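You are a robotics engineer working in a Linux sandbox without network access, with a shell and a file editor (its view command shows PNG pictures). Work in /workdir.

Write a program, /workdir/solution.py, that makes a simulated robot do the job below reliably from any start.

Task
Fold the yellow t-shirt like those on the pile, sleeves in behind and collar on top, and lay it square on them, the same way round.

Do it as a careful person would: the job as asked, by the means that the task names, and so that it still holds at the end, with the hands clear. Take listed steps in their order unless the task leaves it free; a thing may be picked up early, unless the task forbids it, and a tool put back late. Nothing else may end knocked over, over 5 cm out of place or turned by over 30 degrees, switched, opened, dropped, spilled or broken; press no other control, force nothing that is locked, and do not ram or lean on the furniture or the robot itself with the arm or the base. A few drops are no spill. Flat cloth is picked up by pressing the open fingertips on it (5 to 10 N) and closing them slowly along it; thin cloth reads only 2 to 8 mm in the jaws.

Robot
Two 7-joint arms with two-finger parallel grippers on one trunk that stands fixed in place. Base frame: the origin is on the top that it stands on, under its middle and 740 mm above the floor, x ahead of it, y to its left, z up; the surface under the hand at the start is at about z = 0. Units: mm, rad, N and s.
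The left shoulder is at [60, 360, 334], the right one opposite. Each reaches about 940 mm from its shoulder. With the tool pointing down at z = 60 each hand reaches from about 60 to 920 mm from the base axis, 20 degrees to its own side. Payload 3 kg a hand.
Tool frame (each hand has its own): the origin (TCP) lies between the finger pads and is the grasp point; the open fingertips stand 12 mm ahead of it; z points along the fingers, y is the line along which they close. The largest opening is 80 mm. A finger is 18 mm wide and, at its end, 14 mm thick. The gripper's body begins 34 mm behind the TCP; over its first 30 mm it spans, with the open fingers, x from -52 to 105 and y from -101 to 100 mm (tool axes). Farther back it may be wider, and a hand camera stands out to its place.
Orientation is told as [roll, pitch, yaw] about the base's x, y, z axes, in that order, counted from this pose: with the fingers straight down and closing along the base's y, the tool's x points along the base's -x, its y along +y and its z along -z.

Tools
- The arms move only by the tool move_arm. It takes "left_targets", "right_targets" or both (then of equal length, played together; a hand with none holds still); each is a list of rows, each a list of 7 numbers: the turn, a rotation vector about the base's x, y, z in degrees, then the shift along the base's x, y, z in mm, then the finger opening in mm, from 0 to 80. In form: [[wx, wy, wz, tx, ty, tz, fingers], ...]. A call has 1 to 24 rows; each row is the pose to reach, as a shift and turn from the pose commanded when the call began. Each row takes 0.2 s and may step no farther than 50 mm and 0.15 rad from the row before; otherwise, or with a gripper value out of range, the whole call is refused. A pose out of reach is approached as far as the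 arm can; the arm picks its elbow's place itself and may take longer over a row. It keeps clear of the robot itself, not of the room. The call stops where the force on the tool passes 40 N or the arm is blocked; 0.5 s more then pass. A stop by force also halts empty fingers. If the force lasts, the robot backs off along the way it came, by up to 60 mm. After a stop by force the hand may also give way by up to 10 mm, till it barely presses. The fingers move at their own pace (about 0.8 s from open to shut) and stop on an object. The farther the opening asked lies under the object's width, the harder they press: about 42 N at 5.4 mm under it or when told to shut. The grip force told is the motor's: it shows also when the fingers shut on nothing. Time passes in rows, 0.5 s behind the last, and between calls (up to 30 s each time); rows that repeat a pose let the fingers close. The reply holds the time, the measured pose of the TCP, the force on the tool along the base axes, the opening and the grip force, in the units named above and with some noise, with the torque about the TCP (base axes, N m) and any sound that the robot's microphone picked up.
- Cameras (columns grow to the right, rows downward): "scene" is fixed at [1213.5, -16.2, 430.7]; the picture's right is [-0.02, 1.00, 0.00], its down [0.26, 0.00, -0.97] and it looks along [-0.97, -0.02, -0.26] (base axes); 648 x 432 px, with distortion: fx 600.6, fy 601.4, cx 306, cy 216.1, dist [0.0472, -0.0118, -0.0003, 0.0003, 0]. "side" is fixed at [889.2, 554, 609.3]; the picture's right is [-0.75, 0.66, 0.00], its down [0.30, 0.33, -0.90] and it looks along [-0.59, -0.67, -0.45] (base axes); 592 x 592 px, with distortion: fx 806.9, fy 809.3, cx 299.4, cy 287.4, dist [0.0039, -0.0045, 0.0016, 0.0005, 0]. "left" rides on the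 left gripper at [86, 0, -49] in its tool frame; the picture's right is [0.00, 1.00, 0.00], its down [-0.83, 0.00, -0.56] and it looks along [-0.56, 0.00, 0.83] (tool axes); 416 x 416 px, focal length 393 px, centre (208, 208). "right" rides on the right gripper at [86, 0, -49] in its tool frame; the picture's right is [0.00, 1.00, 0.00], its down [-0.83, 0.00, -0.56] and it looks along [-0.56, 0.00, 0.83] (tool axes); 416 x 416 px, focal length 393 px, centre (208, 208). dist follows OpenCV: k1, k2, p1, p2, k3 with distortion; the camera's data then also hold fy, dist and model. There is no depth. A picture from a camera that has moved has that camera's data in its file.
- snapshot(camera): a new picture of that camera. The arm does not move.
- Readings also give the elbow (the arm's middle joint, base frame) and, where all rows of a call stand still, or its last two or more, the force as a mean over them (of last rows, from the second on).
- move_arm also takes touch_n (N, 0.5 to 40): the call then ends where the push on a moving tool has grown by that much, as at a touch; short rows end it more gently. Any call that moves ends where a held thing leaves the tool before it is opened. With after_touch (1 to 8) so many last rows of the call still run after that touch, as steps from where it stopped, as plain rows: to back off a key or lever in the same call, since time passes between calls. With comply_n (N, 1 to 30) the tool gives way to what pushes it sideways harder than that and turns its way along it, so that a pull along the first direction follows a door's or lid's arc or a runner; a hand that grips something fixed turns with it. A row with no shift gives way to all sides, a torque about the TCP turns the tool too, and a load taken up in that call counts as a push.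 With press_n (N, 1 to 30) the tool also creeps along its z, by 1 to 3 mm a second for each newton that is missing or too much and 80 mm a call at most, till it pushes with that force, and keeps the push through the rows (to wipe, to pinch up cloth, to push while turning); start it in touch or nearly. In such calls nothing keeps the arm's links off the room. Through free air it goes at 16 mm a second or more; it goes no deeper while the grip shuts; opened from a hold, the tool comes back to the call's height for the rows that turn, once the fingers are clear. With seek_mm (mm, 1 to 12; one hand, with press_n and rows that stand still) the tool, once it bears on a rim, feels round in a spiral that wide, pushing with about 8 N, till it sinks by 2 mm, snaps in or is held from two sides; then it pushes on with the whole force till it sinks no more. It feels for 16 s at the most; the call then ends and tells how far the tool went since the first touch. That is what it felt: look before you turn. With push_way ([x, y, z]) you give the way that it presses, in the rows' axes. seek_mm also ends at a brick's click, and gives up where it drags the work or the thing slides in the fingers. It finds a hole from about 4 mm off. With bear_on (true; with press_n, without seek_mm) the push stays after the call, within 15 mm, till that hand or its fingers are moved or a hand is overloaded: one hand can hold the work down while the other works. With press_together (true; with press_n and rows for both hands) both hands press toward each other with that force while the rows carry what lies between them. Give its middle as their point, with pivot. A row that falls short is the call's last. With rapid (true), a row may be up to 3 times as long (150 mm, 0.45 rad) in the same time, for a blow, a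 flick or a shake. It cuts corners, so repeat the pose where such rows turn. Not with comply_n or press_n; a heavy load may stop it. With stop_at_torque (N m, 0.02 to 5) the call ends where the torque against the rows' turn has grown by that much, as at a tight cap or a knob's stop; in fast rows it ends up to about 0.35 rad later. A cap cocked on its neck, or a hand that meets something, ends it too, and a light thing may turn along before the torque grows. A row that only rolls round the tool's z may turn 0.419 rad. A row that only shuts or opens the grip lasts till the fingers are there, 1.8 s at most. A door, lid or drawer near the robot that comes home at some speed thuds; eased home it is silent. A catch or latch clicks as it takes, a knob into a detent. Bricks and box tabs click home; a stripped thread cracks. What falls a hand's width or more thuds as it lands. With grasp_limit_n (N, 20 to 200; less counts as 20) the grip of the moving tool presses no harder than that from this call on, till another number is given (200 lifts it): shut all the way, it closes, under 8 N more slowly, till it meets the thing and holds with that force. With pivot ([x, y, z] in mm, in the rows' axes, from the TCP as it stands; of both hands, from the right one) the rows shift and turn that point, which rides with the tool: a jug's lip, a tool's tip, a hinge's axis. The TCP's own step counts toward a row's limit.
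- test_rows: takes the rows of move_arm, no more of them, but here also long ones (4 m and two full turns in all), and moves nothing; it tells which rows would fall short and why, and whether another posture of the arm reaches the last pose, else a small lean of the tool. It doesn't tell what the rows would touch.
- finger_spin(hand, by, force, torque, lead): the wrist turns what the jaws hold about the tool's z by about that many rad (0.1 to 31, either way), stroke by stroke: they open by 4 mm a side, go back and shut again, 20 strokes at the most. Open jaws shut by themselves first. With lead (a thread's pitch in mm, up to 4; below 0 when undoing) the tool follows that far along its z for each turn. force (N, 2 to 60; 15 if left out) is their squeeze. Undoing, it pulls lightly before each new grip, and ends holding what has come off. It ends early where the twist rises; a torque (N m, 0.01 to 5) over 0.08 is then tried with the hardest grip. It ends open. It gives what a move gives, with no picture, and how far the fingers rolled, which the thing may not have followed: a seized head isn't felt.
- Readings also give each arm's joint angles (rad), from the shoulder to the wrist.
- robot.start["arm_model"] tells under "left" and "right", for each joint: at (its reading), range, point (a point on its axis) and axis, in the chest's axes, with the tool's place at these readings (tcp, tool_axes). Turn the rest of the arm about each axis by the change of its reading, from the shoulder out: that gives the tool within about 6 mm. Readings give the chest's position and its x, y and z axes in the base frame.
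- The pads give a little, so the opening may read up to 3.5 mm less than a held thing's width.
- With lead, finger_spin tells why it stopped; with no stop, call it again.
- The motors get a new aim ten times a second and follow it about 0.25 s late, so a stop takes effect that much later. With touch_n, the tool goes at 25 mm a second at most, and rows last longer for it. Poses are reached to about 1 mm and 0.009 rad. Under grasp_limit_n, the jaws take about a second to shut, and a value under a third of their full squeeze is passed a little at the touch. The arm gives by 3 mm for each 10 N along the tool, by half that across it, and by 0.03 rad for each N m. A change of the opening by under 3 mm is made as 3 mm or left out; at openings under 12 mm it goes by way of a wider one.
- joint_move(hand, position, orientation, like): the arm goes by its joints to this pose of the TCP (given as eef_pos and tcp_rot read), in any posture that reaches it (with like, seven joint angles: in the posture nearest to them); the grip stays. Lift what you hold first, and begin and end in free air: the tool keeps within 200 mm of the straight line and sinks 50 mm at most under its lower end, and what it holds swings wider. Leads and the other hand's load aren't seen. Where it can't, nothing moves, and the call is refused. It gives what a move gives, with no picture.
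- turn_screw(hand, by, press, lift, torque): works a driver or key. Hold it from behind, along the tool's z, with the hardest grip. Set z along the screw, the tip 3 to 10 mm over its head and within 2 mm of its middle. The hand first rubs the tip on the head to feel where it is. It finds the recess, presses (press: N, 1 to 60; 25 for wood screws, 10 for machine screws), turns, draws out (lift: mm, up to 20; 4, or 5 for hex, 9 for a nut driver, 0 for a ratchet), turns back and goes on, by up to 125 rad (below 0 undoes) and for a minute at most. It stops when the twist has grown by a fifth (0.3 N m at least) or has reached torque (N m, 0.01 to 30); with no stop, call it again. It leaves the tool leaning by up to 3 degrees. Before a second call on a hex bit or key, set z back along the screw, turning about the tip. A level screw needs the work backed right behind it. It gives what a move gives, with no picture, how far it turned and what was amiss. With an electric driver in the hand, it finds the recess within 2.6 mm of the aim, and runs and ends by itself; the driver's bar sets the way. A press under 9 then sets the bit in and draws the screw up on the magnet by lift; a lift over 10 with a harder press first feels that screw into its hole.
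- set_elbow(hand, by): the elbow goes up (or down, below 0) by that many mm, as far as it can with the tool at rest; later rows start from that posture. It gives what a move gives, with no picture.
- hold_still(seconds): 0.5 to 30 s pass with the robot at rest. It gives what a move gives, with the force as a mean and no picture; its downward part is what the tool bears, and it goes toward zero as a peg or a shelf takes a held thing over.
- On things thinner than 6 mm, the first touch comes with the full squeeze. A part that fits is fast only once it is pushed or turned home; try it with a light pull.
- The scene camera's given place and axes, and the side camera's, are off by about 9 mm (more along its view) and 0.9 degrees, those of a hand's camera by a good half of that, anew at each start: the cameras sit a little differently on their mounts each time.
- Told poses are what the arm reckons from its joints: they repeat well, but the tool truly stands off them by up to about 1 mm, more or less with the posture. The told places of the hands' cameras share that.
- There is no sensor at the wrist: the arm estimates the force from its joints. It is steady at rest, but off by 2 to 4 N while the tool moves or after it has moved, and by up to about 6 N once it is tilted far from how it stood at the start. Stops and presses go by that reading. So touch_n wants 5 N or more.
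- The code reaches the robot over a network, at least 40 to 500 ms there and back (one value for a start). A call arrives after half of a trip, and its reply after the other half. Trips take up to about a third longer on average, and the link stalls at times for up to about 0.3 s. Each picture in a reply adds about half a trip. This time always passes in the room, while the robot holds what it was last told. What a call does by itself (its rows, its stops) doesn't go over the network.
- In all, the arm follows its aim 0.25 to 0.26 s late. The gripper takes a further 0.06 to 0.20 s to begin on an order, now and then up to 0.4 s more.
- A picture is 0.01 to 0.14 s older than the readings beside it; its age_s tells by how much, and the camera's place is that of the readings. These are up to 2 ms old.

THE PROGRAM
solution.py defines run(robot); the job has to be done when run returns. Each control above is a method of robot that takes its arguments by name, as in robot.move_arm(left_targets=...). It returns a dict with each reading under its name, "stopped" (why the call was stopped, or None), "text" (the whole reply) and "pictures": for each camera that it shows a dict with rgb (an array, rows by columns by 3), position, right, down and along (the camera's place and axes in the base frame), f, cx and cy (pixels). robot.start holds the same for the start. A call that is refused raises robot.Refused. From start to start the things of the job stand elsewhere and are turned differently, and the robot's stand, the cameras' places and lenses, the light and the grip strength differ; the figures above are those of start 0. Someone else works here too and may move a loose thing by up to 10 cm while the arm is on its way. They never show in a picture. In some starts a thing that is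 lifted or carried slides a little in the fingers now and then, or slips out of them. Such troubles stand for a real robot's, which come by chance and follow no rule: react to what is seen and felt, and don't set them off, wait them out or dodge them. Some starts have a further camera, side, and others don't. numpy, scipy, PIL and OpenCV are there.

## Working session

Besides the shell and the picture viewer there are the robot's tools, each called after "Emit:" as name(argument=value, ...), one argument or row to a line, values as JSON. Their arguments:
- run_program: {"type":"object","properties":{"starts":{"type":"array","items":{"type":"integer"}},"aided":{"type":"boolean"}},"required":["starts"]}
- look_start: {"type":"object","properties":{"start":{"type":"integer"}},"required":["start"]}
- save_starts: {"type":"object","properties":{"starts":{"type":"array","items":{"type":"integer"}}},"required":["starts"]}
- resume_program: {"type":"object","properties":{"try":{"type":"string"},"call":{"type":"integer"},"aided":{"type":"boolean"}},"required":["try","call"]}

Start 0 reads:
time: 0.0
left_eef_pos: [649.7, 175.7, 294.8]
left_tcp_rot: [0.0, 0.0, 0.0]
left_wrist_force: [0.0, 0.0, 0.0]
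left_torque: [0.0, 0.0, 0.0]
left_opening: 80.0
left_gripper_force: 0.0
left_joint angles: [0.211, 0.243, 0.098, 1.85, -0.026, 1.049, 0.321]
left_elbow: [210.2, 319.1, 621.0]
right_eef_pos: [476.2, -290.4, 332.6]
right_tcp_rot: [0.0, 0.0, -0.002]
right_wrist_force: [0.0, 0.0, 0.0]
right_torque: [0.0, 0.0, 0.0]
right_opening: 80.0
right_gripper_force: 0.0
right_joint angles: [0.082, -0.38, 0.079, 2.47, 0.035, 1.052, 0.138]
right_elbow: [18.0, -357.0, 657.9]
chest position: [-0.0, 0.1, 334.0]
chest axes: [[1.0, 0.0, 0.0], [0.0, 1.0, 0.0], [0.0, 0.0, 1.0]]
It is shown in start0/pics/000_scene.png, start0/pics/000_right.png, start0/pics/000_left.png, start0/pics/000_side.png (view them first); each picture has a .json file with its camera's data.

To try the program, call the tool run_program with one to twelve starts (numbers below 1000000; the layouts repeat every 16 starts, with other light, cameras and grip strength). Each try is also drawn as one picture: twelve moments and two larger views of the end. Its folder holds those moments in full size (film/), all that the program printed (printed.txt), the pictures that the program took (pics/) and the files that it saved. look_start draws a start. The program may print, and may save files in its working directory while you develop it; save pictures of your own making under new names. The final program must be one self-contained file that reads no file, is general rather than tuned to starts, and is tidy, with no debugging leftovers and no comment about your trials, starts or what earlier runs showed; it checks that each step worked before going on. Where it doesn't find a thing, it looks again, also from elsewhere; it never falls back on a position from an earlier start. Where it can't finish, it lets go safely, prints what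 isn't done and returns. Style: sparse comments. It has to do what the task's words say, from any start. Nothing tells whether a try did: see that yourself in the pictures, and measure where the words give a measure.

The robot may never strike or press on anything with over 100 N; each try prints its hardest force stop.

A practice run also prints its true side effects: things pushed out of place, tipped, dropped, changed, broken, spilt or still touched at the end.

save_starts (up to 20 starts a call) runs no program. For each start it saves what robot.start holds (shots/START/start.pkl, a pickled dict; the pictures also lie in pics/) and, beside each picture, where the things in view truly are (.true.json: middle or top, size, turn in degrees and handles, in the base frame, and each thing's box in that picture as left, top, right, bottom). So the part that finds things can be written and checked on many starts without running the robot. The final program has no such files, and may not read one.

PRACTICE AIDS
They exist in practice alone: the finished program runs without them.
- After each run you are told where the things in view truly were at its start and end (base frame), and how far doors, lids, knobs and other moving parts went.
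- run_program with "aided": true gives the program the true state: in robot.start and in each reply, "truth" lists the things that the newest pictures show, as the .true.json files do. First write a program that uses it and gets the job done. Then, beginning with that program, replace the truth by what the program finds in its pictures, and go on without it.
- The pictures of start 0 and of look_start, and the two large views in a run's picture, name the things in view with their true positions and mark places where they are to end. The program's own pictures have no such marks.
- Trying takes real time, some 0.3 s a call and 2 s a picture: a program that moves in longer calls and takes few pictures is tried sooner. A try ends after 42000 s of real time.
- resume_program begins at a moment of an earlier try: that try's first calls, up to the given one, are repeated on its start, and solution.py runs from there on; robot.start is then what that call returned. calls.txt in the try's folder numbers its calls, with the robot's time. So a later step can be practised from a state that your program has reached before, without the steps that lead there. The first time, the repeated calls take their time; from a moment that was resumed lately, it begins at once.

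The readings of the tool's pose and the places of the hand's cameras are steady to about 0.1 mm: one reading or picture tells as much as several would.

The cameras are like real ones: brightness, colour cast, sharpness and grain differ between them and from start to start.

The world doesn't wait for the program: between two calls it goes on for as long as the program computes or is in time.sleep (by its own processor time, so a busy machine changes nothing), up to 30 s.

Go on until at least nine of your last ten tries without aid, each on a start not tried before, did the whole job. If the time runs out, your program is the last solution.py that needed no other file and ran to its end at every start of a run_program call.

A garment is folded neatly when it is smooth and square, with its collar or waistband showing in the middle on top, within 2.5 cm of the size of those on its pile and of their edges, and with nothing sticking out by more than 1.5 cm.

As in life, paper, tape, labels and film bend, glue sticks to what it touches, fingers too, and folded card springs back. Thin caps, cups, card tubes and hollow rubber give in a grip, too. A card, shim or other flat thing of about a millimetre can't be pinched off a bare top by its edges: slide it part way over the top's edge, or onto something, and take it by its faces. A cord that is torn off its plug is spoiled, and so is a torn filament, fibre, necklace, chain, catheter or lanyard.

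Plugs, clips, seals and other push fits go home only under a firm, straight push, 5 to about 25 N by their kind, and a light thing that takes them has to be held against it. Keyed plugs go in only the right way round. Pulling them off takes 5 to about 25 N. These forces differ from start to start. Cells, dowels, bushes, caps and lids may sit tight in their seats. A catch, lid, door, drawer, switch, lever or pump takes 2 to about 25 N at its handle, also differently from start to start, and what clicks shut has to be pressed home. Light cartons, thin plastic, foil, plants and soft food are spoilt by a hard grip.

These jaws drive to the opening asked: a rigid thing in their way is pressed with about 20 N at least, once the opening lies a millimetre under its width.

```bash
cd /workdir; ls -laR . | head -50; nproc; free -g; python3 -c "import cv2, scipy, numpy; print(cv2.__version__, scipy.__version__, numpy.__version__)"; for f in start0/pics/*.json; do echo $f; cat $f; echo; done
```

```text
.:
total 16
drwxr-xr-x  4 agent agent 4096 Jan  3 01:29 .
drwxr-xr-x 22 root  root  4096 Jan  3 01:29 ..
drwxr-xr-x  2 agent agent 4096 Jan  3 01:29 pics
drwxr-xr-x  3 agent agent 4096 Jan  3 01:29 start0

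./pics:
total 8
drwxr-xr-x 2 agent agent 4096 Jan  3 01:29 .
drwxr-xr-x 4 agent agent 4096 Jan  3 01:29 ..

./start0:
total 12
drwxr-xr-x 3 agent agent 4096 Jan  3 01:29 .
drwxr-xr-x 4 agent agent 4096 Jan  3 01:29 ..
drwxr-xr-x 2 agent agent 4096 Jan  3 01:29 pics

./start0/pics:
total 1328
drwxr-xr-x 2 agent agent   4096 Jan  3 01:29 .
drwxr-xr-x 3 agent agent   4096 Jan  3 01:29 ..
-rw-r--r-- 1 agent agent    190 Jan  1  1970 000_left.json
-rw-r--r-- 1 agent agent 263755 Jan  1  1970 000_left.png
-rw-r--r-- 1 agent agent    194 Jan  1  1970 000_right.json
-rw-r--r-- 1 agent agent 266347 Jan  1  1970 000_right.png
-rw-r--r-- 1 agent agent    274 Jan  1  1970 000_scene.json
-rw-r--r-- 1 agent agent 377311 Jan  1  1970 000_scene.png
-rw-r--r-- 1 agent agent    273 Jan  1  1970 000_side.json
-rw-r--r-- 1 agent agent 416635 Jan  1  1970 000_side.png
2
               total        used        free      shared  buff/cache   available
Mem:               3           0           3           0           0           3
Swap:              0           0           0
4.12.0 1.16.1 2.3.5
start0/pics/000_left.json
{"position": [563.8, 175.8, 342.3], "right": [-0.0013, 1.0, -0.0009], "down": [0.8257, 0.0016, 0.5641], "along": [0.5641, 0.0, -0.8257], "f": 393.4, "cx": 208.0, "cy": 208.0, "age_s": 0.048}
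start0/pics/000_right.json
{"position": [390.8, -290.0, 379.7], "right": [0.0004, 1.0, 0.0001], "down": [0.8255, -0.0004, 0.5644], "along": [0.5644, -0.0002, -0.8255], "f": 393.4, "cx": 208.0, "cy": 208.0, "age_s": 0.049}
start0/pics/000_scene.json
{"position": [1213.5, -16.2, 430.7], "right": [-0.019, 0.9998, 0.0], "down": [0.2582, 0.0049, -0.9661], "along": [-0.9659, -0.0184, -0.2582], "f": 600.6, "cx": 306.0, "cy": 216.1, "fy": 601.4, "dist": [0.0472, -0.0118, -0.0003, 0.0003, 0], "model": "radial", "age_s": 0.035}
start0/pics/000_side.json
{"position": [889.2, 554.0, 609.3], "right": [-0.7488, 0.6627, 0.0], "down": [0.2955, 0.3339, -0.8951], "along": [-0.5932, -0.6703, -0.4459], "f": 806.9, "cx": 299.4, "cy": 287.4, "fy": 809.3, "dist": [0.0039, -0.0045, 0.0016, 0.0005, 0], "model": "radial", "age_s": 0.019}
```

View /workdir/start0/pics/000_scene.png

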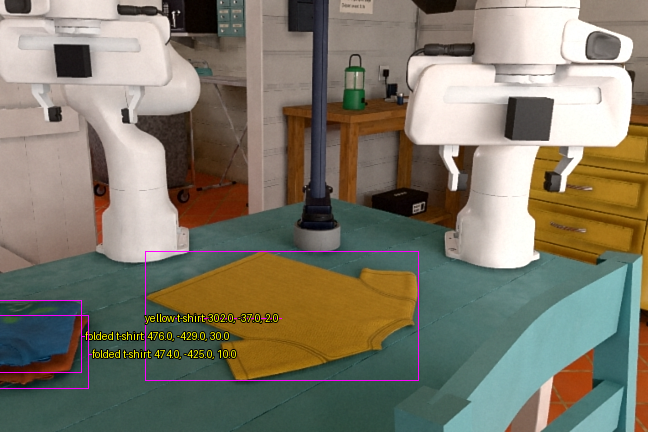

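View /workdir/start0/pics/000_side.png

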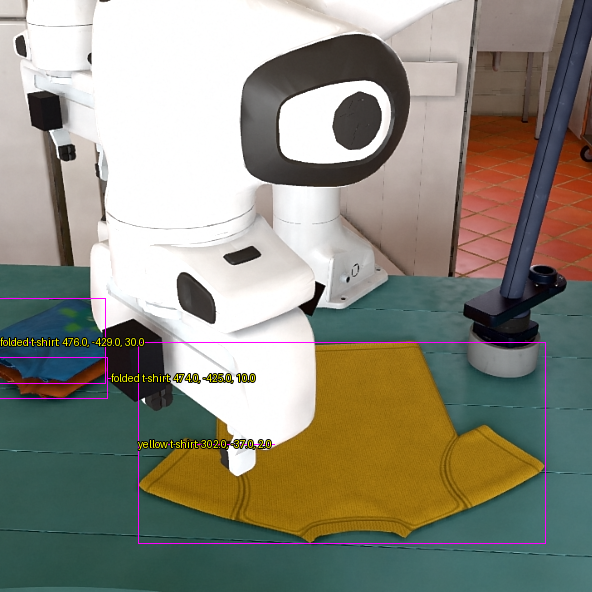

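View /workdir/start0/pics/000_left.png

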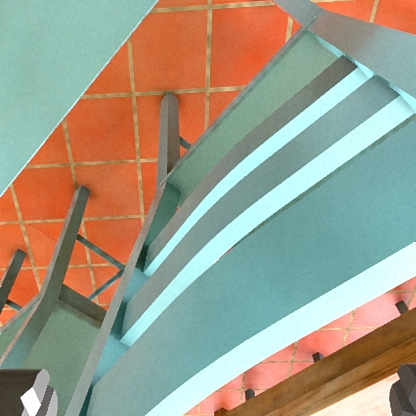

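View /workdir/start0/pics/000_right.png

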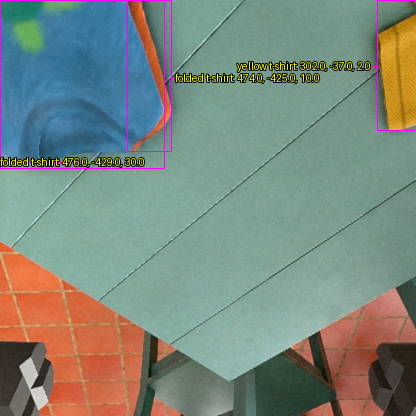

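Emit:
save_starts(
  starts=[0,1,2,3,4,5,6,7,8,9,10,11,12,13,14,15],
)

```text
shots/0: start.pkl, pics/000_scene.true.json, pics/000_right.true.json, pics/000_left.true.json, pics/000_side.true.json
shots/1: start.pkl, pics/000_scene.true.json, pics/000_right.true.json, pics/000_left.true.json, pics/000_side.true.json
shots/2: start.pkl, pics/000_scene.true.json, pics/000_right.true.json, pics/000_left.true.json, pics/000_side.true.json
shots/3: start.pkl, pics/000_scene.true.json, pics/000_right.true.json, pics/000_left.true.json, pics/000_side.true.json
shots/4: start.pkl, pics/000_scene.true.json, pics/000_right.true.json, pics/000_left.true.json, pics/000_side.true.json
shots/5: start.pkl, pics/000_scene.true.json, pics/000_right.true.json, pics/000_left.true.json, pics/000_side.true.json
shots/6: start.pkl, pics/000_scene.true.json, pics/000_right.true.json, pics/000_left.true.json, pics/000_side.true.json
shots/7: start.pkl, pics/000_scene.true.json, pics/000_right.true.json, pics/000_left.true.json, pics/000_side.true.json
shots/8: start.pkl, pics/000_scene.true.json, pics/000_right.true.json, pics/000_left.true.json, pics/000_side.true.json
shots/9: start.pkl, pics/000_scene.true.json, pics/000_right.true.json, pics/000_left.true.json, pics/000_side.true.json
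shots/10: start.pkl, pics/000_scene.true.json, pics/000_right.true.json, pics/000_left.true.json, pics/000_side.true.json
shots/11: start.pkl, pics/000_scene.true.json, pics/000_right.true.json, pics/000_left.true.json, pics/000_side.true.json
shots/12: start.pkl, pics/000_scene.true.json, pics/000_right.true.json, pics/000_left.true.json, pics/000_side.true.json
shots/13: start.pkl, pics/000_scene.true.json, pics/000_right.true.json, pics/000_left.true.json, pics/000_side.true.json
shots/14: start.pkl, pics/000_scene.true.json, pics/000_right.true.json, pics/000_left.true.json, pics/000_side.true.json
shots/15: start.pkl, pics/000_scene.true.json, pics/000_right.true.json, pics/000_left.true.json, pics/000_side.true.json
```

Emit:
look_start(
  start=1,
)

```text
time: 0.0
left_eef_pos: [695.3, 46.2, 254.4]
left_tcp_rot: [0.0, 0.0, 0.002]
left_wrist_force: [0.0, 0.0, 0.0]
left_torque: [0.0, 0.0, 0.0]
left_opening: 79.9
left_gripper_force: 0.0
left_joint angles: [0.387, 0.569, 0.091, 1.459, -0.054, 1.115, 0.49]
left_elbow: [279.1, 262.7, 555.9]
right_eef_pos: [531.3, -449.7, 266.2]
right_tcp_rot: [0.0, 0.0, 0.0]
right_wrist_force: [0.0, 0.0, 0.0]
right_torque: [0.0, 0.0, 0.0]
right_opening: 79.9
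right_gripper_force: 0.0
right_joint angles: [-0.195, -0.119, 0.007, 2.389, 0.002, 0.871, -0.188]
right_elbow: [103.9, -367.9, 658.0]
chest position: [-0.1, -0.1, 334.1]
chest axes: [[1.0, 0.0004, 0.0], [-0.0004, 1.0, 0.0], [0.0, 0.0, 1.0]]
pictures: runs/002_start1/pics/000_scene.png, runs/002_start1/pics/000_right.png, runs/002_start1/pics/000_left.png, runs/002_start1/pics/000_side.png
```

```bash
cd /workdir; ls shots/0 shots/0/pics; cat shots/0/pics/*.true.json; echo; python3 -c "
import pickle
d=pickle.load(open('shots/0/start.pkl','rb'))
for k,v in d.items():
    if k=='pictures':
        for c,p in v.items(): print(c,{a:(b if a!='rgb' else b.shape) for a,b in p.items()})
    else: print(k,v)
"
```

```text
shots/0:
pics
start.pkl

shots/0/pics:
000_left.json
000_left.png
000_left.true.json
000_right.json
000_right.png
000_right.true.json
000_scene.json
000_scene.png
000_scene.true.json
000_side.json
000_side.png
000_side.true.json
{"time_s": 0.0, "things": [{"name": "yellow t-shirt", "centre": [302.0, -37.0, 2.0], "corners": [[58.0, -109.0, 2.0], [298.0, -291.0, 2.0], [546.0, -95.0, 3.0], [180.0, 183.0, 3.0]], "top_z": 8.0, "own_corners": [[298.0, -291.0, 2.0], [58.0, -109.0, 2.0], [180.0, 183.0, 3.0], [546.0, -95.0, 3.0]], "lies_open": 1.0, "neck": [411.0, 107.0, 2.0]}, {"name": "folded t-shirt", "centre": [476.0, -429.0, 30.0], "size": [180.0, 199.0, 20.0], "yaw": -80.0, "tilt": 0, "foot_top_z": [20.0, 41.0]}, {"name": "folded t-shirt", "centre": [474.0, -425.0, 10.0], "size": [180.0, 199.0, 20.0], "yaw": -82.0, "tilt": 0, "foot_top_z": [-2.0, 22.0]}]}{"time_s": 0.0, "things": [{"name": "yellow t-shirt", "centre": [302.0, -37.0, 2.0], "corners": [[58.0, -109.0, 2.0], [298.0, -291.0, 2.0], [546.0, -95.0, 3.0], [180.0, 183.0, 3.0]], "top_z": 8.0, "own_corners":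 [[298.0, -291.0, 2.0], [58.0, -109.0, 2.0], [180.0, 183.0, 3.0], [546.0, -95.0, 3.0]], "lies_open": 1.0, "neck": [411.0, 107.0, 2.0], "box": [377, 0, 416, 130]}, {"name": "folded t-shirt", "centre": [476.0, -429.0, 30.0], "size": [180.0, 199.0, 20.0], "yaw": -80.0, "tilt": 0, "foot_top_z": [20.0, 41.0], "box": [0, 0, 164, 168]}, {"name": "folded t-shirt", "centre": [474.0, -425.0, 10.0], "size": [180.0, 199.0, 20.0], "yaw": -82.0, "tilt": 0, "foot_top_z": [-2.0, 22.0], "box": [127, 0, 171, 151]}]}{"time_s": 0.0, "things": [{"name": "yellow t-shirt", "centre": [302.0, -37.0, 2.0], "corners": [[58.0, -109.0, 2.0], [298.0, -291.0, 2.0], [546.0, -95.0, 3.0], [180.0, 183.0, 3.0]], "top_z": 8.0, "own_corners": [[298.0, -291.0, 2.0], [58.0, -109.0, 2.0], [180.0, 183.0, 3.0], [546.0, -95.0, 3.0]], "lies_open": 1.0, "neck": [411.0, 107.0, 2.0], "box": [145, 251, 418, 380]}, {"name": "folded t-shirt", "centre": [476.0, -429.0, 30.0], "size": [180.0, 199.0, 20.0], "yaw": -80.0, "tilt": 0, "foot_top_z": [20.0, 41.0], "box": [-37, 300, 81, 372]}, {"name": "folded t-shirt", "centre": [474.0, -425.0, 10.0], "size": [180.0, 199.0, 20.0], "yaw": -82.0, "tilt": 0, "foot_top_z": [-2.0, 22.0], "box": [-37, 315, 88, 388]}]}{"time_s": 0.0, "things": [{"name": "yellow t-shirt", "centre": [302.0, -37.0, 2.0], "corners": [[58.0, -109.0, 2.0], [298.0, -291.0, 2.0], [546.0, -95.0, 3.0], [180.0, 183.0, 3.0]], "top_z": 8.0, "own_corners": [[298.0, -291.0, 2.0], [58.0, -109.0, 2.0], [180.0, 183.0, 3.0], [546.0, -95.0, 3.0]], "lies_open": 1.0, "neck": [411.0, 107.0, 2.0], "box": [138, 342, 545, 543]}, {"name": "folded t-shirt", "centre": [476.0, -429.0, 30.0], "size": [180.0, 199.0, 20.0], "yaw": -80.0, "tilt": 0, "foot_top_z": [20.0, 41.0], "box": [-6, 298, 105, 383]}, {"name": "folded t-shirt", "centre":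 [474.0, -425.0, 10.0], "size": [180.0, 199.0, 20.0], "yaw": -82.0, "tilt": 0, "foot_top_z": [-2.0, 22.0], "box": [-6, 357, 107, 398]}]}
stopped None
text time: 0.0
left_eef_pos: [649.7, 175.7, 294.8]
left_tcp_rot: [0.0, 0.0, 0.0]
left_wrist_force: [0.0, 0.0, 0.0]
left_torque: [0.0, 0.0, 0.0]
left_opening: 80.0
left_gripper_force: 0.0
left_joint angles: [0.211, 0.243, 0.098, 1.85, -0.026, 1.049, 0.321]
left_elbow: [210.2, 319.1, 621.0]
right_eef_pos: [476.2, -290.4, 332.6]
right_tcp_rot: [0.0, 0.0, -0.002]
right_wrist_force: [0.0, 0.0, 0.0]
right_torque: [0.0, 0.0, 0.0]
right_opening: 80.0
right_gripper_force: 0.0
right_joint angles: [0.082, -0.38, 0.079, 2.47, 0.035, 1.052, 0.138]
right_elbow: [18.0, -357.0, 657.9]
chest position: [-0.0, 0.1, 334.0]
chest axes: [[1.0, 0.0, 0.0], [0.0, 1.0, 0.0], [0.0, 0.0, 1.0]]
time 0.0
left_eef_pos [649.7, 175.7, 294.8]
left_tcp_rot [0.0, 0.0, 0.0]
left_wrist_force [0.0, 0.0, 0.0]
left_torque [0.0, 0.0, 0.0]
left_opening 80.0
left_gripper_force 0.0
left_joint angles [0.211, 0.243, 0.098, 1.85, -0.026, 1.049, 0.321]
left_elbow [210.2, 319.1, 621.0]
right_eef_pos [476.2, -290.4, 332.6]
right_tcp_rot [0.0, 0.0, -0.002]
right_wrist_force [0.0, 0.0, 0.0]
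right_torque [0.0, 0.0, 0.0]
right_opening 80.0
right_gripper_force 0.0
right_joint angles [0.082, -0.38, 0.079, 2.47, 0.035, 1.052, 0.138]
right_elbow [18.0, -357.0, 657.9]
chest position [-0.0, 0.1, 334.0]
chest axes [[1.0, 0.0, 0.0], [0.0, 1.0, 0.0], [0.0, 0.0, 1.0]]
scene {'position': array([1213.5,  -16.2,  430.7]), 'right': array([-0.019 ,  0.9998,  0.    ]), 'down': array([ 0.2582,  0.0049, -0.9661]), 'along': array([-0.9659, -0.0184, -0.2582]), 'f': 600.6, 'cx': 306.0, 'cy': 216.1, 'fy': 601.4, 'dist': array([ 0.0472, -0.0118, -0.0003,  0.0003,  0.    ]), 'model': 'radial', 'age_s': 0.035, 'rgb': (432, 648, 3)}
right {'position': array([ 390.8, -290. ,  379.7]), 'right': array([4.e-04, 1.e+00, 1.e-04]), 'down': array([ 8.255e-01, -4.000e-04,  5.644e-01]), 'along': array([ 5.644e-01, -2.000e-04, -8.255e-01]), 'f': 393.4, 'cx': 208.0, 'cy': 208.0, 'age_s': 0.049, 'rgb': (416, 416, 3)}
left {'position': array([563.8, 175.8, 342.3]), 'right': array([-1.3e-03,  1.0e+00, -9.0e-04]), 'down': array([0.8257, 0.0016, 0.5641]), 'along': array([ 0.5641,  0.    , -0.8257]), 'f': 393.4, 'cx': 208.0, 'cy': 208.0, 'age_s': 0.048, 'rgb': (416, 416, 3)}
side {'position': array([889.2, 554. , 609.3]), 'right': array([-0.7488,  0.6627,  0.    ]), 'down': array([ 0.2955,  0.3339, -0.8951]), 'along': array([-0.5932, -0.6703, -0.4459]), 'f': 806.9, 'cx': 299.4, 'cy': 287.4, 'fy': 809.3, 'dist': array([ 0.0039, -0.0045,  0.0016,  0.0005,  0.    ]), 'model': 'radial', 'age_s': 0.019, 'rgb': (592, 592, 3)}
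arm_model {'left': {'at': [0.21171, 0.24243, 0.09826, 1.85022, -0.0267, 1.04964, 0.32097], 'range': [[-2.86234, 2.86234], [-1.72788, 1.72788], [-2.86234, 2.86234], [0.10472, 3.03687], [-2.86234, 2.86234], [-0.57596, 3.12414], [-3.64774, 2.07694]], 'point': [[60.0, 360.0, 0.0], [60.0, 360.0, 0.0], [134.1, 344.1, 306.8], [210.4, 319.4, 287.1], [566.2, 203.7, 167.6], [566.2, 203.7, 167.6], [649.7, 175.9, 60.7]], 'axis': [[0.0, 0.0, -1.0], [0.2101, 0.9777, 0.0], [-0.2346, 0.0504, -0.9708], [0.3021, 0.953, -0.0235], [-0.8234, 0.2733, 0.4974], [0.3148, 0.9492, -0.0004], [-0.0004, 0.0005, 1.0]], 'slides': [False, False, False, False, False, False, False], 'tcp': [649.8, 175.9, -39.3], 'tool_axes': [[-1.0, -0.0008, -0.0004], [-0.0008, 1.0, -0.0005], [0.0004, -0.0005, -1.0]]}, 'right': {'at': [0.08168, -0.38118, 0.07871, 2.46947, 0.03456, 1.05156, 0.13858], 'range': [[-2.86234, 2.86234], [-1.72788, 1.72788], [-2.86234, 2.86234], [0.10472, 3.03687], [-2.86234, 2.86234], [-0.57596, 3.12414], [-3.64774, 2.07694]], 'point': [[60.0, -360.0, 0.0], [60.0, -360.0, 0.0], [-57.2, -369.6, 293.4], [18.4, -356.9, 323.9], [388.9, -302.7, 205.3], [388.9, -302.7, 205.3], [476.1, -290.5, 98.4]], 'axis': [[0.0, 0.0, 1.0], [-0.0815, 0.9967, 0.0], [-0.3708, -0.0303, 0.9282], [-0.1539, 0.9876, -0.0292], [0.8604, 0.1195, -0.4954], [-0.1371, 0.9906, 0.0008], [0.0007, 0.0009, -1.0]], 'slides': [False, False, False, False, False, False, False], 'tcp': [476.2, -290.4, -1.6], 'tool_axes': [[-1.0, 0.001, -0.0007], [0.001, 1.0, 0.0009], [0.0007, 0.0009, -1.0]]}}
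```

```bash
cd /workdir; python3 -c "
import pickle,json,glob
import numpy as np
from PIL import Image
for s in range(16):
    d=pickle.load(open(f'shots/{s}/start.pkl','rb'))
    seen={}
    for f in glob.glob(f'shots/{s}/pics/*.true.json'):
        t=json.load(open(f))
        t=t if isinstance(t,list) else t.get('things',t)
        for o in t:
            seen[json.dumps({k:v for k,v in o.items() if k!='box'})]=1
    print(s,d['left_eef_pos'],d['right_eef_pos'],d['pictures']['scene']['position'],d['pictures'].get('side',{}).get('position'))
    for k in seen: print('   ',k)
"
```

```text
0 [649.7, 175.7, 294.8] [476.2, -290.4, 332.6] [1213.5  -16.2  430.7] [889.2 554.  609.3]
    {"name": "yellow t-shirt", "centre": [302.0, -37.0, 2.0], "corners": [[58.0, -109.0, 2.0], [298.0, -291.0, 2.0], [546.0, -95.0, 3.0], [180.0, 183.0, 3.0]], "top_z": 8.0, "own_corners": [[298.0, -291.0, 2.0], [58.0, -109.0, 2.0], [180.0, 183.0, 3.0], [546.0, -95.0, 3.0]], "lies_open": 1.0, "neck": [411.0, 107.0, 2.0]}
    {"name": "folded t-shirt", "centre": [476.0, -429.0, 30.0], "size": [180.0, 199.0, 20.0], "yaw": -80.0, "tilt": 0, "foot_top_z": [20.0, 41.0]}
    {"name": "folded t-shirt", "centre": [474.0, -425.0, 10.0], "size": [180.0, 199.0, 20.0], "yaw": -82.0, "tilt": 0, "foot_top_z": [-2.0, 22.0]}
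1 [695.3, 46.2, 254.4] [531.3, -449.7, 266.2] [265.6 606.1 324.7] [1029.8 -135.8  714.1]
    {"name": "yellow t-shirt", "centre": [396.0, -105.0, 2.0], "corners": [[161.0, -202.0, 2.0], [439.0, -353.0, 3.0], [549.0, 94.0, 3.0], [233.0, 90.0, 2.0]], "top_z": 8.0, "own_corners": [[161.0, -202.0, 2.0], [233.0, 90.0, 2.0], [549.0, 94.0, 3.0], [439.0, -353.0, 3.0]], "lies_open": 1.0, "neck": [571.0, -148.0, 2.0]}
    {"name": "folded t-shirt", "centre": [279.0, -448.0, 30.0], "size": [180.0, 199.0, 20.0], "yaw": -90.0, "tilt": 0, "foot_top_z": [20.0, 41.0]}
    {"name": "folded t-shirt", "centre": [284.0, -443.0, 10.0], "size": [180.0, 199.0, 20.0], "yaw": -93.0, "tilt": 0, "foot_top_z": [-2.0, 22.0]}
2 [578.8, 230.5, 268.5] [578.8, -248.1, 342.2] [1212.1   70.3  474.8] [ 658.1 -647.3  672.6]
    {"name": "yellow t-shirt", "centre": [273.0, -49.0, 2.0], "corners": [[47.0, -166.0, 3.0], [317.0, -299.0, 2.0], [524.0, -60.0, 3.0], [111.0, 144.0, 3.0]], "top_z": 8.0, "own_corners": [[317.0, -299.0, 2.0], [47.0, -166.0, 3.0], [111.0, 144.0, 3.0], [524.0, -60.0, 3.0]], "lies_open": 1.0, "neck": [353.0, 113.0, 2.0]}
    {"name": "folded t-shirt", "centre": [491.0, -379.0, 30.0], "size": [180.0, 199.0, 20.0], "yaw": -22.0, "tilt": 0, "foot_top_z": [20.0, 41.0]}
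    {"name": "folded t-shirt", "centre": [485.0, -370.0, 10.0], "size": [180.0, 199.0, 20.0], "yaw": -24.0, "tilt": 0, "foot_top_z": [-2.0, 22.0]}
3 [674.4, 172.0, 247.3] [548.7, -376.5, 240.2] [1170.7 -281.8  388.4] [1616.5 -712.   977.5]
    {"name": "yellow t-shirt", "centre": [277.0, 1.0, 2.0], "corners": [[498.0, -124.0, 3.0], [463.0, 175.0, 2.0], [150.0, 218.0, 3.0], [204.0, -239.0, 3.0]], "top_z": 8.0, "own_corners": [[463.0, 175.0, 2.0], [498.0, -124.0, 3.0], [204.0, -239.0, 3.0], [150.0, 218.0, 3.0]], "lies_open": 1.0, "neck": [98.0, -20.0, 2.0]}
    {"name": "folded t-shirt", "centre": [402.0, 322.0, 30.0], "size": [180.0, 199.0, 20.0], "yaw": 67.0, "tilt": 0, "foot_top_z": [20.0, 41.0]}
    {"name": "folded t-shirt", "centre": [399.0, 320.0, 10.0], "size": [180.0, 199.0, 20.0], "yaw": 64.0, "tilt": 0, "foot_top_z": [-2.0, 22.0]}
4 [613.2, 67.9, 278.3] [475.6, -327.9, 259.2] [1109.    -6.3  349.8] [ 178.  -765.4  540.1]
    {"name": "yellow t-shirt", "centre": [411.0, -51.0, 2.0], "corners": [[173.0, 40.0, 3.0], [253.0, -250.0, 2.0], [569.0, -246.0, 3.0], [447.0, 198.0, 3.0]], "top_z": 8.0, "own_corners": [[253.0, -250.0, 2.0], [173.0, 40.0, 3.0], [447.0, 198.0, 3.0], [569.0, -246.0, 3.0]], "lies_open": 1.0, "neck": [584.0, -3.0, 2.0]}
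    {"name": "folded t-shirt", "centre": [279.0, -441.0, 30.0], "size": [180.0, 199.0, 20.0], "yaw": -58.0, "tilt": 0, "foot_top_z": [20.0, 41.0]}
    {"name": "folded t-shirt", "centre": [279.0, -436.0, 10.0], "size": [180.0, 199.0, 20.0], "yaw": -61.0, "tilt": 0, "foot_top_z": [-2.0, 22.0]}
5 [559.2, 184.1, 310.9] [416.1, -325.9, 283.9] [1068.4  109.4  460.6] [ 910.4 -486.   555.1]
    {"name": "yellow t-shirt", "centre": [424.0, -41.0, 2.0], "corners": [[199.0, 78.0, 3.0], [243.0, -220.0, 2.0], [557.0, -254.0, 3.0], [490.0, 201.0, 3.0]], "top_z": 8.0, "own_corners": [[243.0, -220.0, 2.0], [199.0, 78.0, 3.0], [490.0, 201.0, 3.0], [557.0, -254.0, 3.0]], "lies_open": 1.0, "neck": [602.0, -15.0, 2.0]}
    {"name": "folded t-shirt", "centre": [316.0, -510.0, 30.0], "size": [180.0, 199.0, 20.0], "yaw": -112.0, "tilt": 0, "foot_top_z": [20.0, 41.0]}
    {"name": "folded t-shirt", "centre": [319.0, -507.0, 10.0], "size": [180.0, 199.0, 20.0], "yaw": -114.0, "tilt": 0, "foot_top_z": [-2.0, 22.0]}
6 [578.4, 182.2, 301.3] [555.4, -324.8, 338.4] [ 936.9 -597.2  331.5] [942.1 -58.6 719.1]
    {"name": "yellow t-shirt", "centre": [431.0, 19.0, 2.0], "corners": [[197.0, 119.0, 3.0], [265.0, -174.0, 2.0], [581.0, -182.0, 3.0], [477.0, 266.0, 3.0]], "top_z": 8.0, "own_corners": [[265.0, -174.0, 2.0], [197.0, 119.0, 3.0], [477.0, 266.0, 3.0], [581.0, -182.0, 3.0]], "lies_open": 1.0, "neck": [606.0, 60.0, 2.0]}
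    {"name": "folded t-shirt", "centre": [391.0, -389.0, 30.0], "size": [180.0, 199.0, 20.0], "yaw": -77.0, "tilt": 0, "foot_top_z": [20.0, 41.0]}
    {"name": "folded t-shirt", "centre": [395.0, -379.0, 10.0], "size": [180.0, 199.0, 20.0], "yaw": -79.0, "tilt": 0, "foot_top_z": [-2.0, 22.0]}
7 [650.7, 241.3, 337.7] [589.4, -253.0, 340.9] [ 389.9 -794.5  428.5] [1307.9  400.9  800.1]
    {"name": "yellow t-shirt", "centre": [353.0, 19.0, 2.0], "corners": [[138.0, 155.0, 3.0], [159.0, -145.0, 2.0], [470.0, -203.0, 3.0], [438.0, 256.0, 3.0]], "top_z": 8.0, "own_corners": [[159.0, -145.0, 2.0], [138.0, 155.0, 3.0], [438.0, 256.0, 3.0], [470.0, -203.0, 3.0]], "lies_open": 1.0, "neck": [532.0, 32.0, 2.0]}
    {"name": "folded t-shirt", "centre": [340.0, -435.0, 30.0], "size": [180.0, 199.0, 20.0], "yaw": -68.0, "tilt": 0, "foot_top_z": [20.0, 41.0]}
    {"name": "folded t-shirt", "centre": [342.0, -424.0, 10.0], "size": [180.0, 199.0, 20.0], "yaw": -71.0, "tilt": 0, "foot_top_z": [-2.0, 22.0]}
8 [590.4, 157.7, 243.2] [568.7, -360.2, 329.4] [1070.5 -130.1  512.6] [1017.4 -463.  1055.3]
    {"name": "yellow t-shirt", "centre": [263.0, -52.0, 2.0], "corners": [[501.0, 38.0, 2.0], [228.0, 197.0, 3.0], [104.0, -246.0, 3.0], [420.0, -252.0, 3.0]], "top_z": 8.0, "own_corners": [[501.0, 38.0, 2.0], [420.0, -252.0, 3.0], [104.0, -246.0, 3.0], [228.0, 197.0, 3.0]], "lies_open": 1.0, "neck": [90.0, -3.0, 2.0]}
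    {"name": "folded t-shirt", "centre": [430.0, 268.0, 30.0], "size": [180.0, 199.0, 20.0], "yaw": 84.0, "tilt": 0, "foot_top_z": [20.0, 41.0]}
    {"name": "folded t-shirt", "centre": [425.0, 264.0, 10.0], "size": [180.0, 199.0, 20.0], "yaw": 81.0, "tilt": 0, "foot_top_z": [-2.0, 22.0]}
9 [556.0, 146.1, 303.1] [560.3, -335.7, 271.2] [1050.6 -225.   445.4] [1540.  -307.6 1098.5]
    {"name": "yellow t-shirt", "centre": [319.0, -53.0, 2.0], "corners": [[559.0, 30.0, 2.0], [291.0, 197.0, 3.0], [153.0, -242.0, 3.0], [469.0, -258.0, 3.0]], "top_z": 8.0, "own_corners": [[559.0, 30.0, 2.0], [469.0, -258.0, 3.0], [153.0, -242.0, 3.0], [291.0, 197.0, 3.0]], "lies_open": 1.0, "neck": [147.0, 1.0, 2.0]}
    {"name": "folded t-shirt", "centre": [440.0, 273.0, 30.0], "size": [180.0, 199.0, 20.0], "yaw": 83.0, "tilt": 0, "foot_top_z": [20.0, 41.0]}
    {"name": "folded t-shirt", "centre": [436.0, 269.0, 10.0], "size": [180.0, 199.0, 20.0], "yaw": 80.0, "tilt": 0, "foot_top_z": [-2.0, 22.0]}
10 [555.4, 71.3, 301.2] [437.3, -371.4, 340.0] [ 982.7 -480.3  436.2] [1257.8   -8.8  799.1]
    {"name": "yellow t-shirt", "centre": [370.0, -83.0, 2.0], "corners": [[117.0, -55.0, 3.0], [268.0, -316.0, 2.0], [573.0, -231.0, 3.0], [343.0, 167.0, 3.0]], "top_z": 9.0, "own_corners": [[268.0, -316.0, 2.0], [117.0, -55.0, 3.0], [343.0, 167.0, 3.0], [573.0, -231.0, 3.0]], "lies_open": 1.0, "neck": [526.0, 7.0, 2.0]}
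    {"name": "folded t-shirt", "centre": [253.0, -545.0, 30.0], "size": [180.0, 199.0, 20.0], "yaw": -115.0, "tilt": 0, "foot_top_z": [20.0, 41.0]}
    {"name": "folded t-shirt", "centre": [255.0, -543.0, 10.0], "size": [180.0, 199.0, 20.0], "yaw": -118.0, "tilt": 0, "foot_top_z": [-2.0, 22.0]}
11 [534.4, 205.7, 265.0] [511.2, -304.3, 288.6] [1002.2 -273.3  466.5] [366.  586.2 662.3]
    {"name": "yellow t-shirt", "centre": [297.0, -39.0, 2.0], "corners": [[75.0, 85.0, 3.0], [112.0, -214.0, 2.0], [426.0, -255.0, 3.0], [369.0, 202.0, 3.0]], "top_z": 9.0, "own_corners": [[112.0, -214.0, 2.0], [75.0, 85.0, 3.0], [369.0, 202.0, 3.0], [426.0, -255.0, 3.0]], "lies_open": 1.0, "neck": [475.0, -17.0, 2.0]}
    {"name": "folded t-shirt", "centre": [285.0, -442.0, 30.0], "size": [180.0, 199.0, 20.0], "yaw": -62.0, "tilt": 0, "foot_top_z": [20.0, 41.0]}
    {"name": "folded t-shirt", "centre": [287.0, -434.0, 10.0], "size": [180.0, 199.0, 20.0], "yaw": -65.0, "tilt": 0, "foot_top_z": [-2.0, 22.0]}
12 [537.3, 210.5, 316.2] [632.8, -255.7, 326.4] [ 334.3 -804.6  491.5] [939.7 -14.2 765.3]
    {"name": "yellow t-shirt", "centre": [296.0, -41.0, 2.0], "corners": [[60.0, 54.0, 3.0], [135.0, -238.0, 2.0], [451.0, -239.0, 3.0], [336.0, 207.0, 3.0]], "top_z": 9.0, "own_corners": [[135.0, -238.0, 2.0], [60.0, 54.0, 3.0], [336.0, 207.0, 3.0], [451.0, -239.0, 3.0]], "lies_open": 1.0, "neck": [470.0, 4.0, 2.0]}
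13 [622.2, 253.2, 237.3] [548.8, -138.8, 338.2] [ 328.3 -678.2  333.3] [999.4 151.3 597.9]
    {"name": "yellow t-shirt", "centre": [369.0, 47.0, 2.0], "corners": [[133.0, 144.0, 3.0], [206.0, -148.0, 2.0], [522.0, -152.0, 3.0], [411.0, 295.0, 3.0]], "top_z": 8.0, "own_corners": [[206.0, -148.0, 2.0], [133.0, 144.0, 3.0], [411.0, 295.0, 3.0], [522.0, -152.0, 3.0]], "lies_open": 1.0, "neck": [543.0, 91.0, 2.0]}
    {"name": "folded t-shirt", "centre": [467.0, -354.0, 30.0], "size": [180.0, 199.0, 20.0], "yaw": -125.0, "tilt": 0, "foot_top_z": [20.0, 41.0]}
    {"name": "folded t-shirt", "centre": [468.0, -350.0, 10.0], "size": [180.0, 199.0, 20.0], "yaw": -128.0, "tilt": 0, "foot_top_z": [-2.0, 22.0]}
14 [618.1, 277.9, 288.4] [637.3, -266.1, 289.9] [1539.2  118.5  370.1] [ 440.2 -631.4  695.1]
    {"name": "yellow t-shirt", "centre": [380.0, -3.0, 2.0], "corners": [[139.0, -82.0, 2.0], [404.0, -254.0, 3.0], [549.0, 183.0, 3.0], [234.0, 204.0, 3.0]], "top_z": 8.0, "own_corners": [[139.0, -82.0, 2.0], [234.0, 204.0, 3.0], [549.0, 183.0, 3.0], [404.0, -254.0, 3.0]], "lies_open": 1.0, "neck": [551.0, -60.0, 2.0]}
    {"name": "folded t-shirt", "centre": [325.0, -410.0, 30.0], "size": [180.0, 199.0, 20.0], "yaw": -66.0, "tilt": 0, "foot_top_z": [20.0, 41.0]}
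    {"name": "folded t-shirt", "centre": [326.0, -400.0, 10.0], "size": [180.0, 199.0, 20.0], "yaw": -69.0, "tilt": 0, "foot_top_z": [-2.0, 22.0]}
15 [621.4, 95.6, 302.6] [440.0, -429.1, 342.1] [1152.6 -261.5  393.3] [230.5 528.7 604.2]
    {"name": "yellow t-shirt", "centre": [326.0, -101.0, 2.0], "corners": [[75.0, -60.0, 3.0], [213.0, -328.0, 2.0], [521.0, -260.0, 3.0], [311.0, 150.0, 3.0]], "top_z": 8.0, "own_corners": [[213.0, -328.0, 2.0], [75.0, -60.0, 3.0], [311.0, 150.0, 3.0], [521.0, -260.0, 3.0]], "lies_open": 1.0, "neck": [487.0, -19.0, 2.0]}
    {"name": "folded t-shirt", "centre": [344.0, -564.0, 30.0], "size": [180.0, 199.0, 20.0], "yaw": -50.0, "tilt": 0, "foot_top_z": [20.0, 41.0]}
    {"name": "folded t-shirt", "centre": [343.0, -563.0, 10.0], "size": [180.0, 199.0, 20.0], "yaw": -53.0, "tilt": 0, "foot_top_z": [-2.0, 22.0]}
```

```bash
cd /workdir; mkdir -p view; cat > mont.py <<'E'
import pickle,sys
import numpy as np, cv2
for g in range(4):
    rows=[]
    for s in range(4*g,4*g+4):
        d=pickle.load(open(f'shots/{s}/start.pkl','rb'))
        ims=[]
        for c in ['scene','side','left','right']:
            if c in d['pictures']:
                im=d['pictures'][c]['rgb']
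                h=380; w=int(im.shape[1]*h/im.shape[0]); im=cv2.resize(im,(w,h),interpolation=cv2.INTER_AREA)
                im=im.copy(); cv2.putText(im,f'{s} {c}',(5,20),0,0.6,(255,0,255),2)
                ims.append(im)
        r=np.hstack(ims); o=np.zeros((380,1900,3),np.uint8); o[:,:min(1900,r.shape[1])]=r[:,:1900]; rows.append(o)
    cv2.imwrite(f'view/m{g}.png',np.vstack(rows)[...,::-1])
E
python3 mont.py
```

```text
(no output)
```

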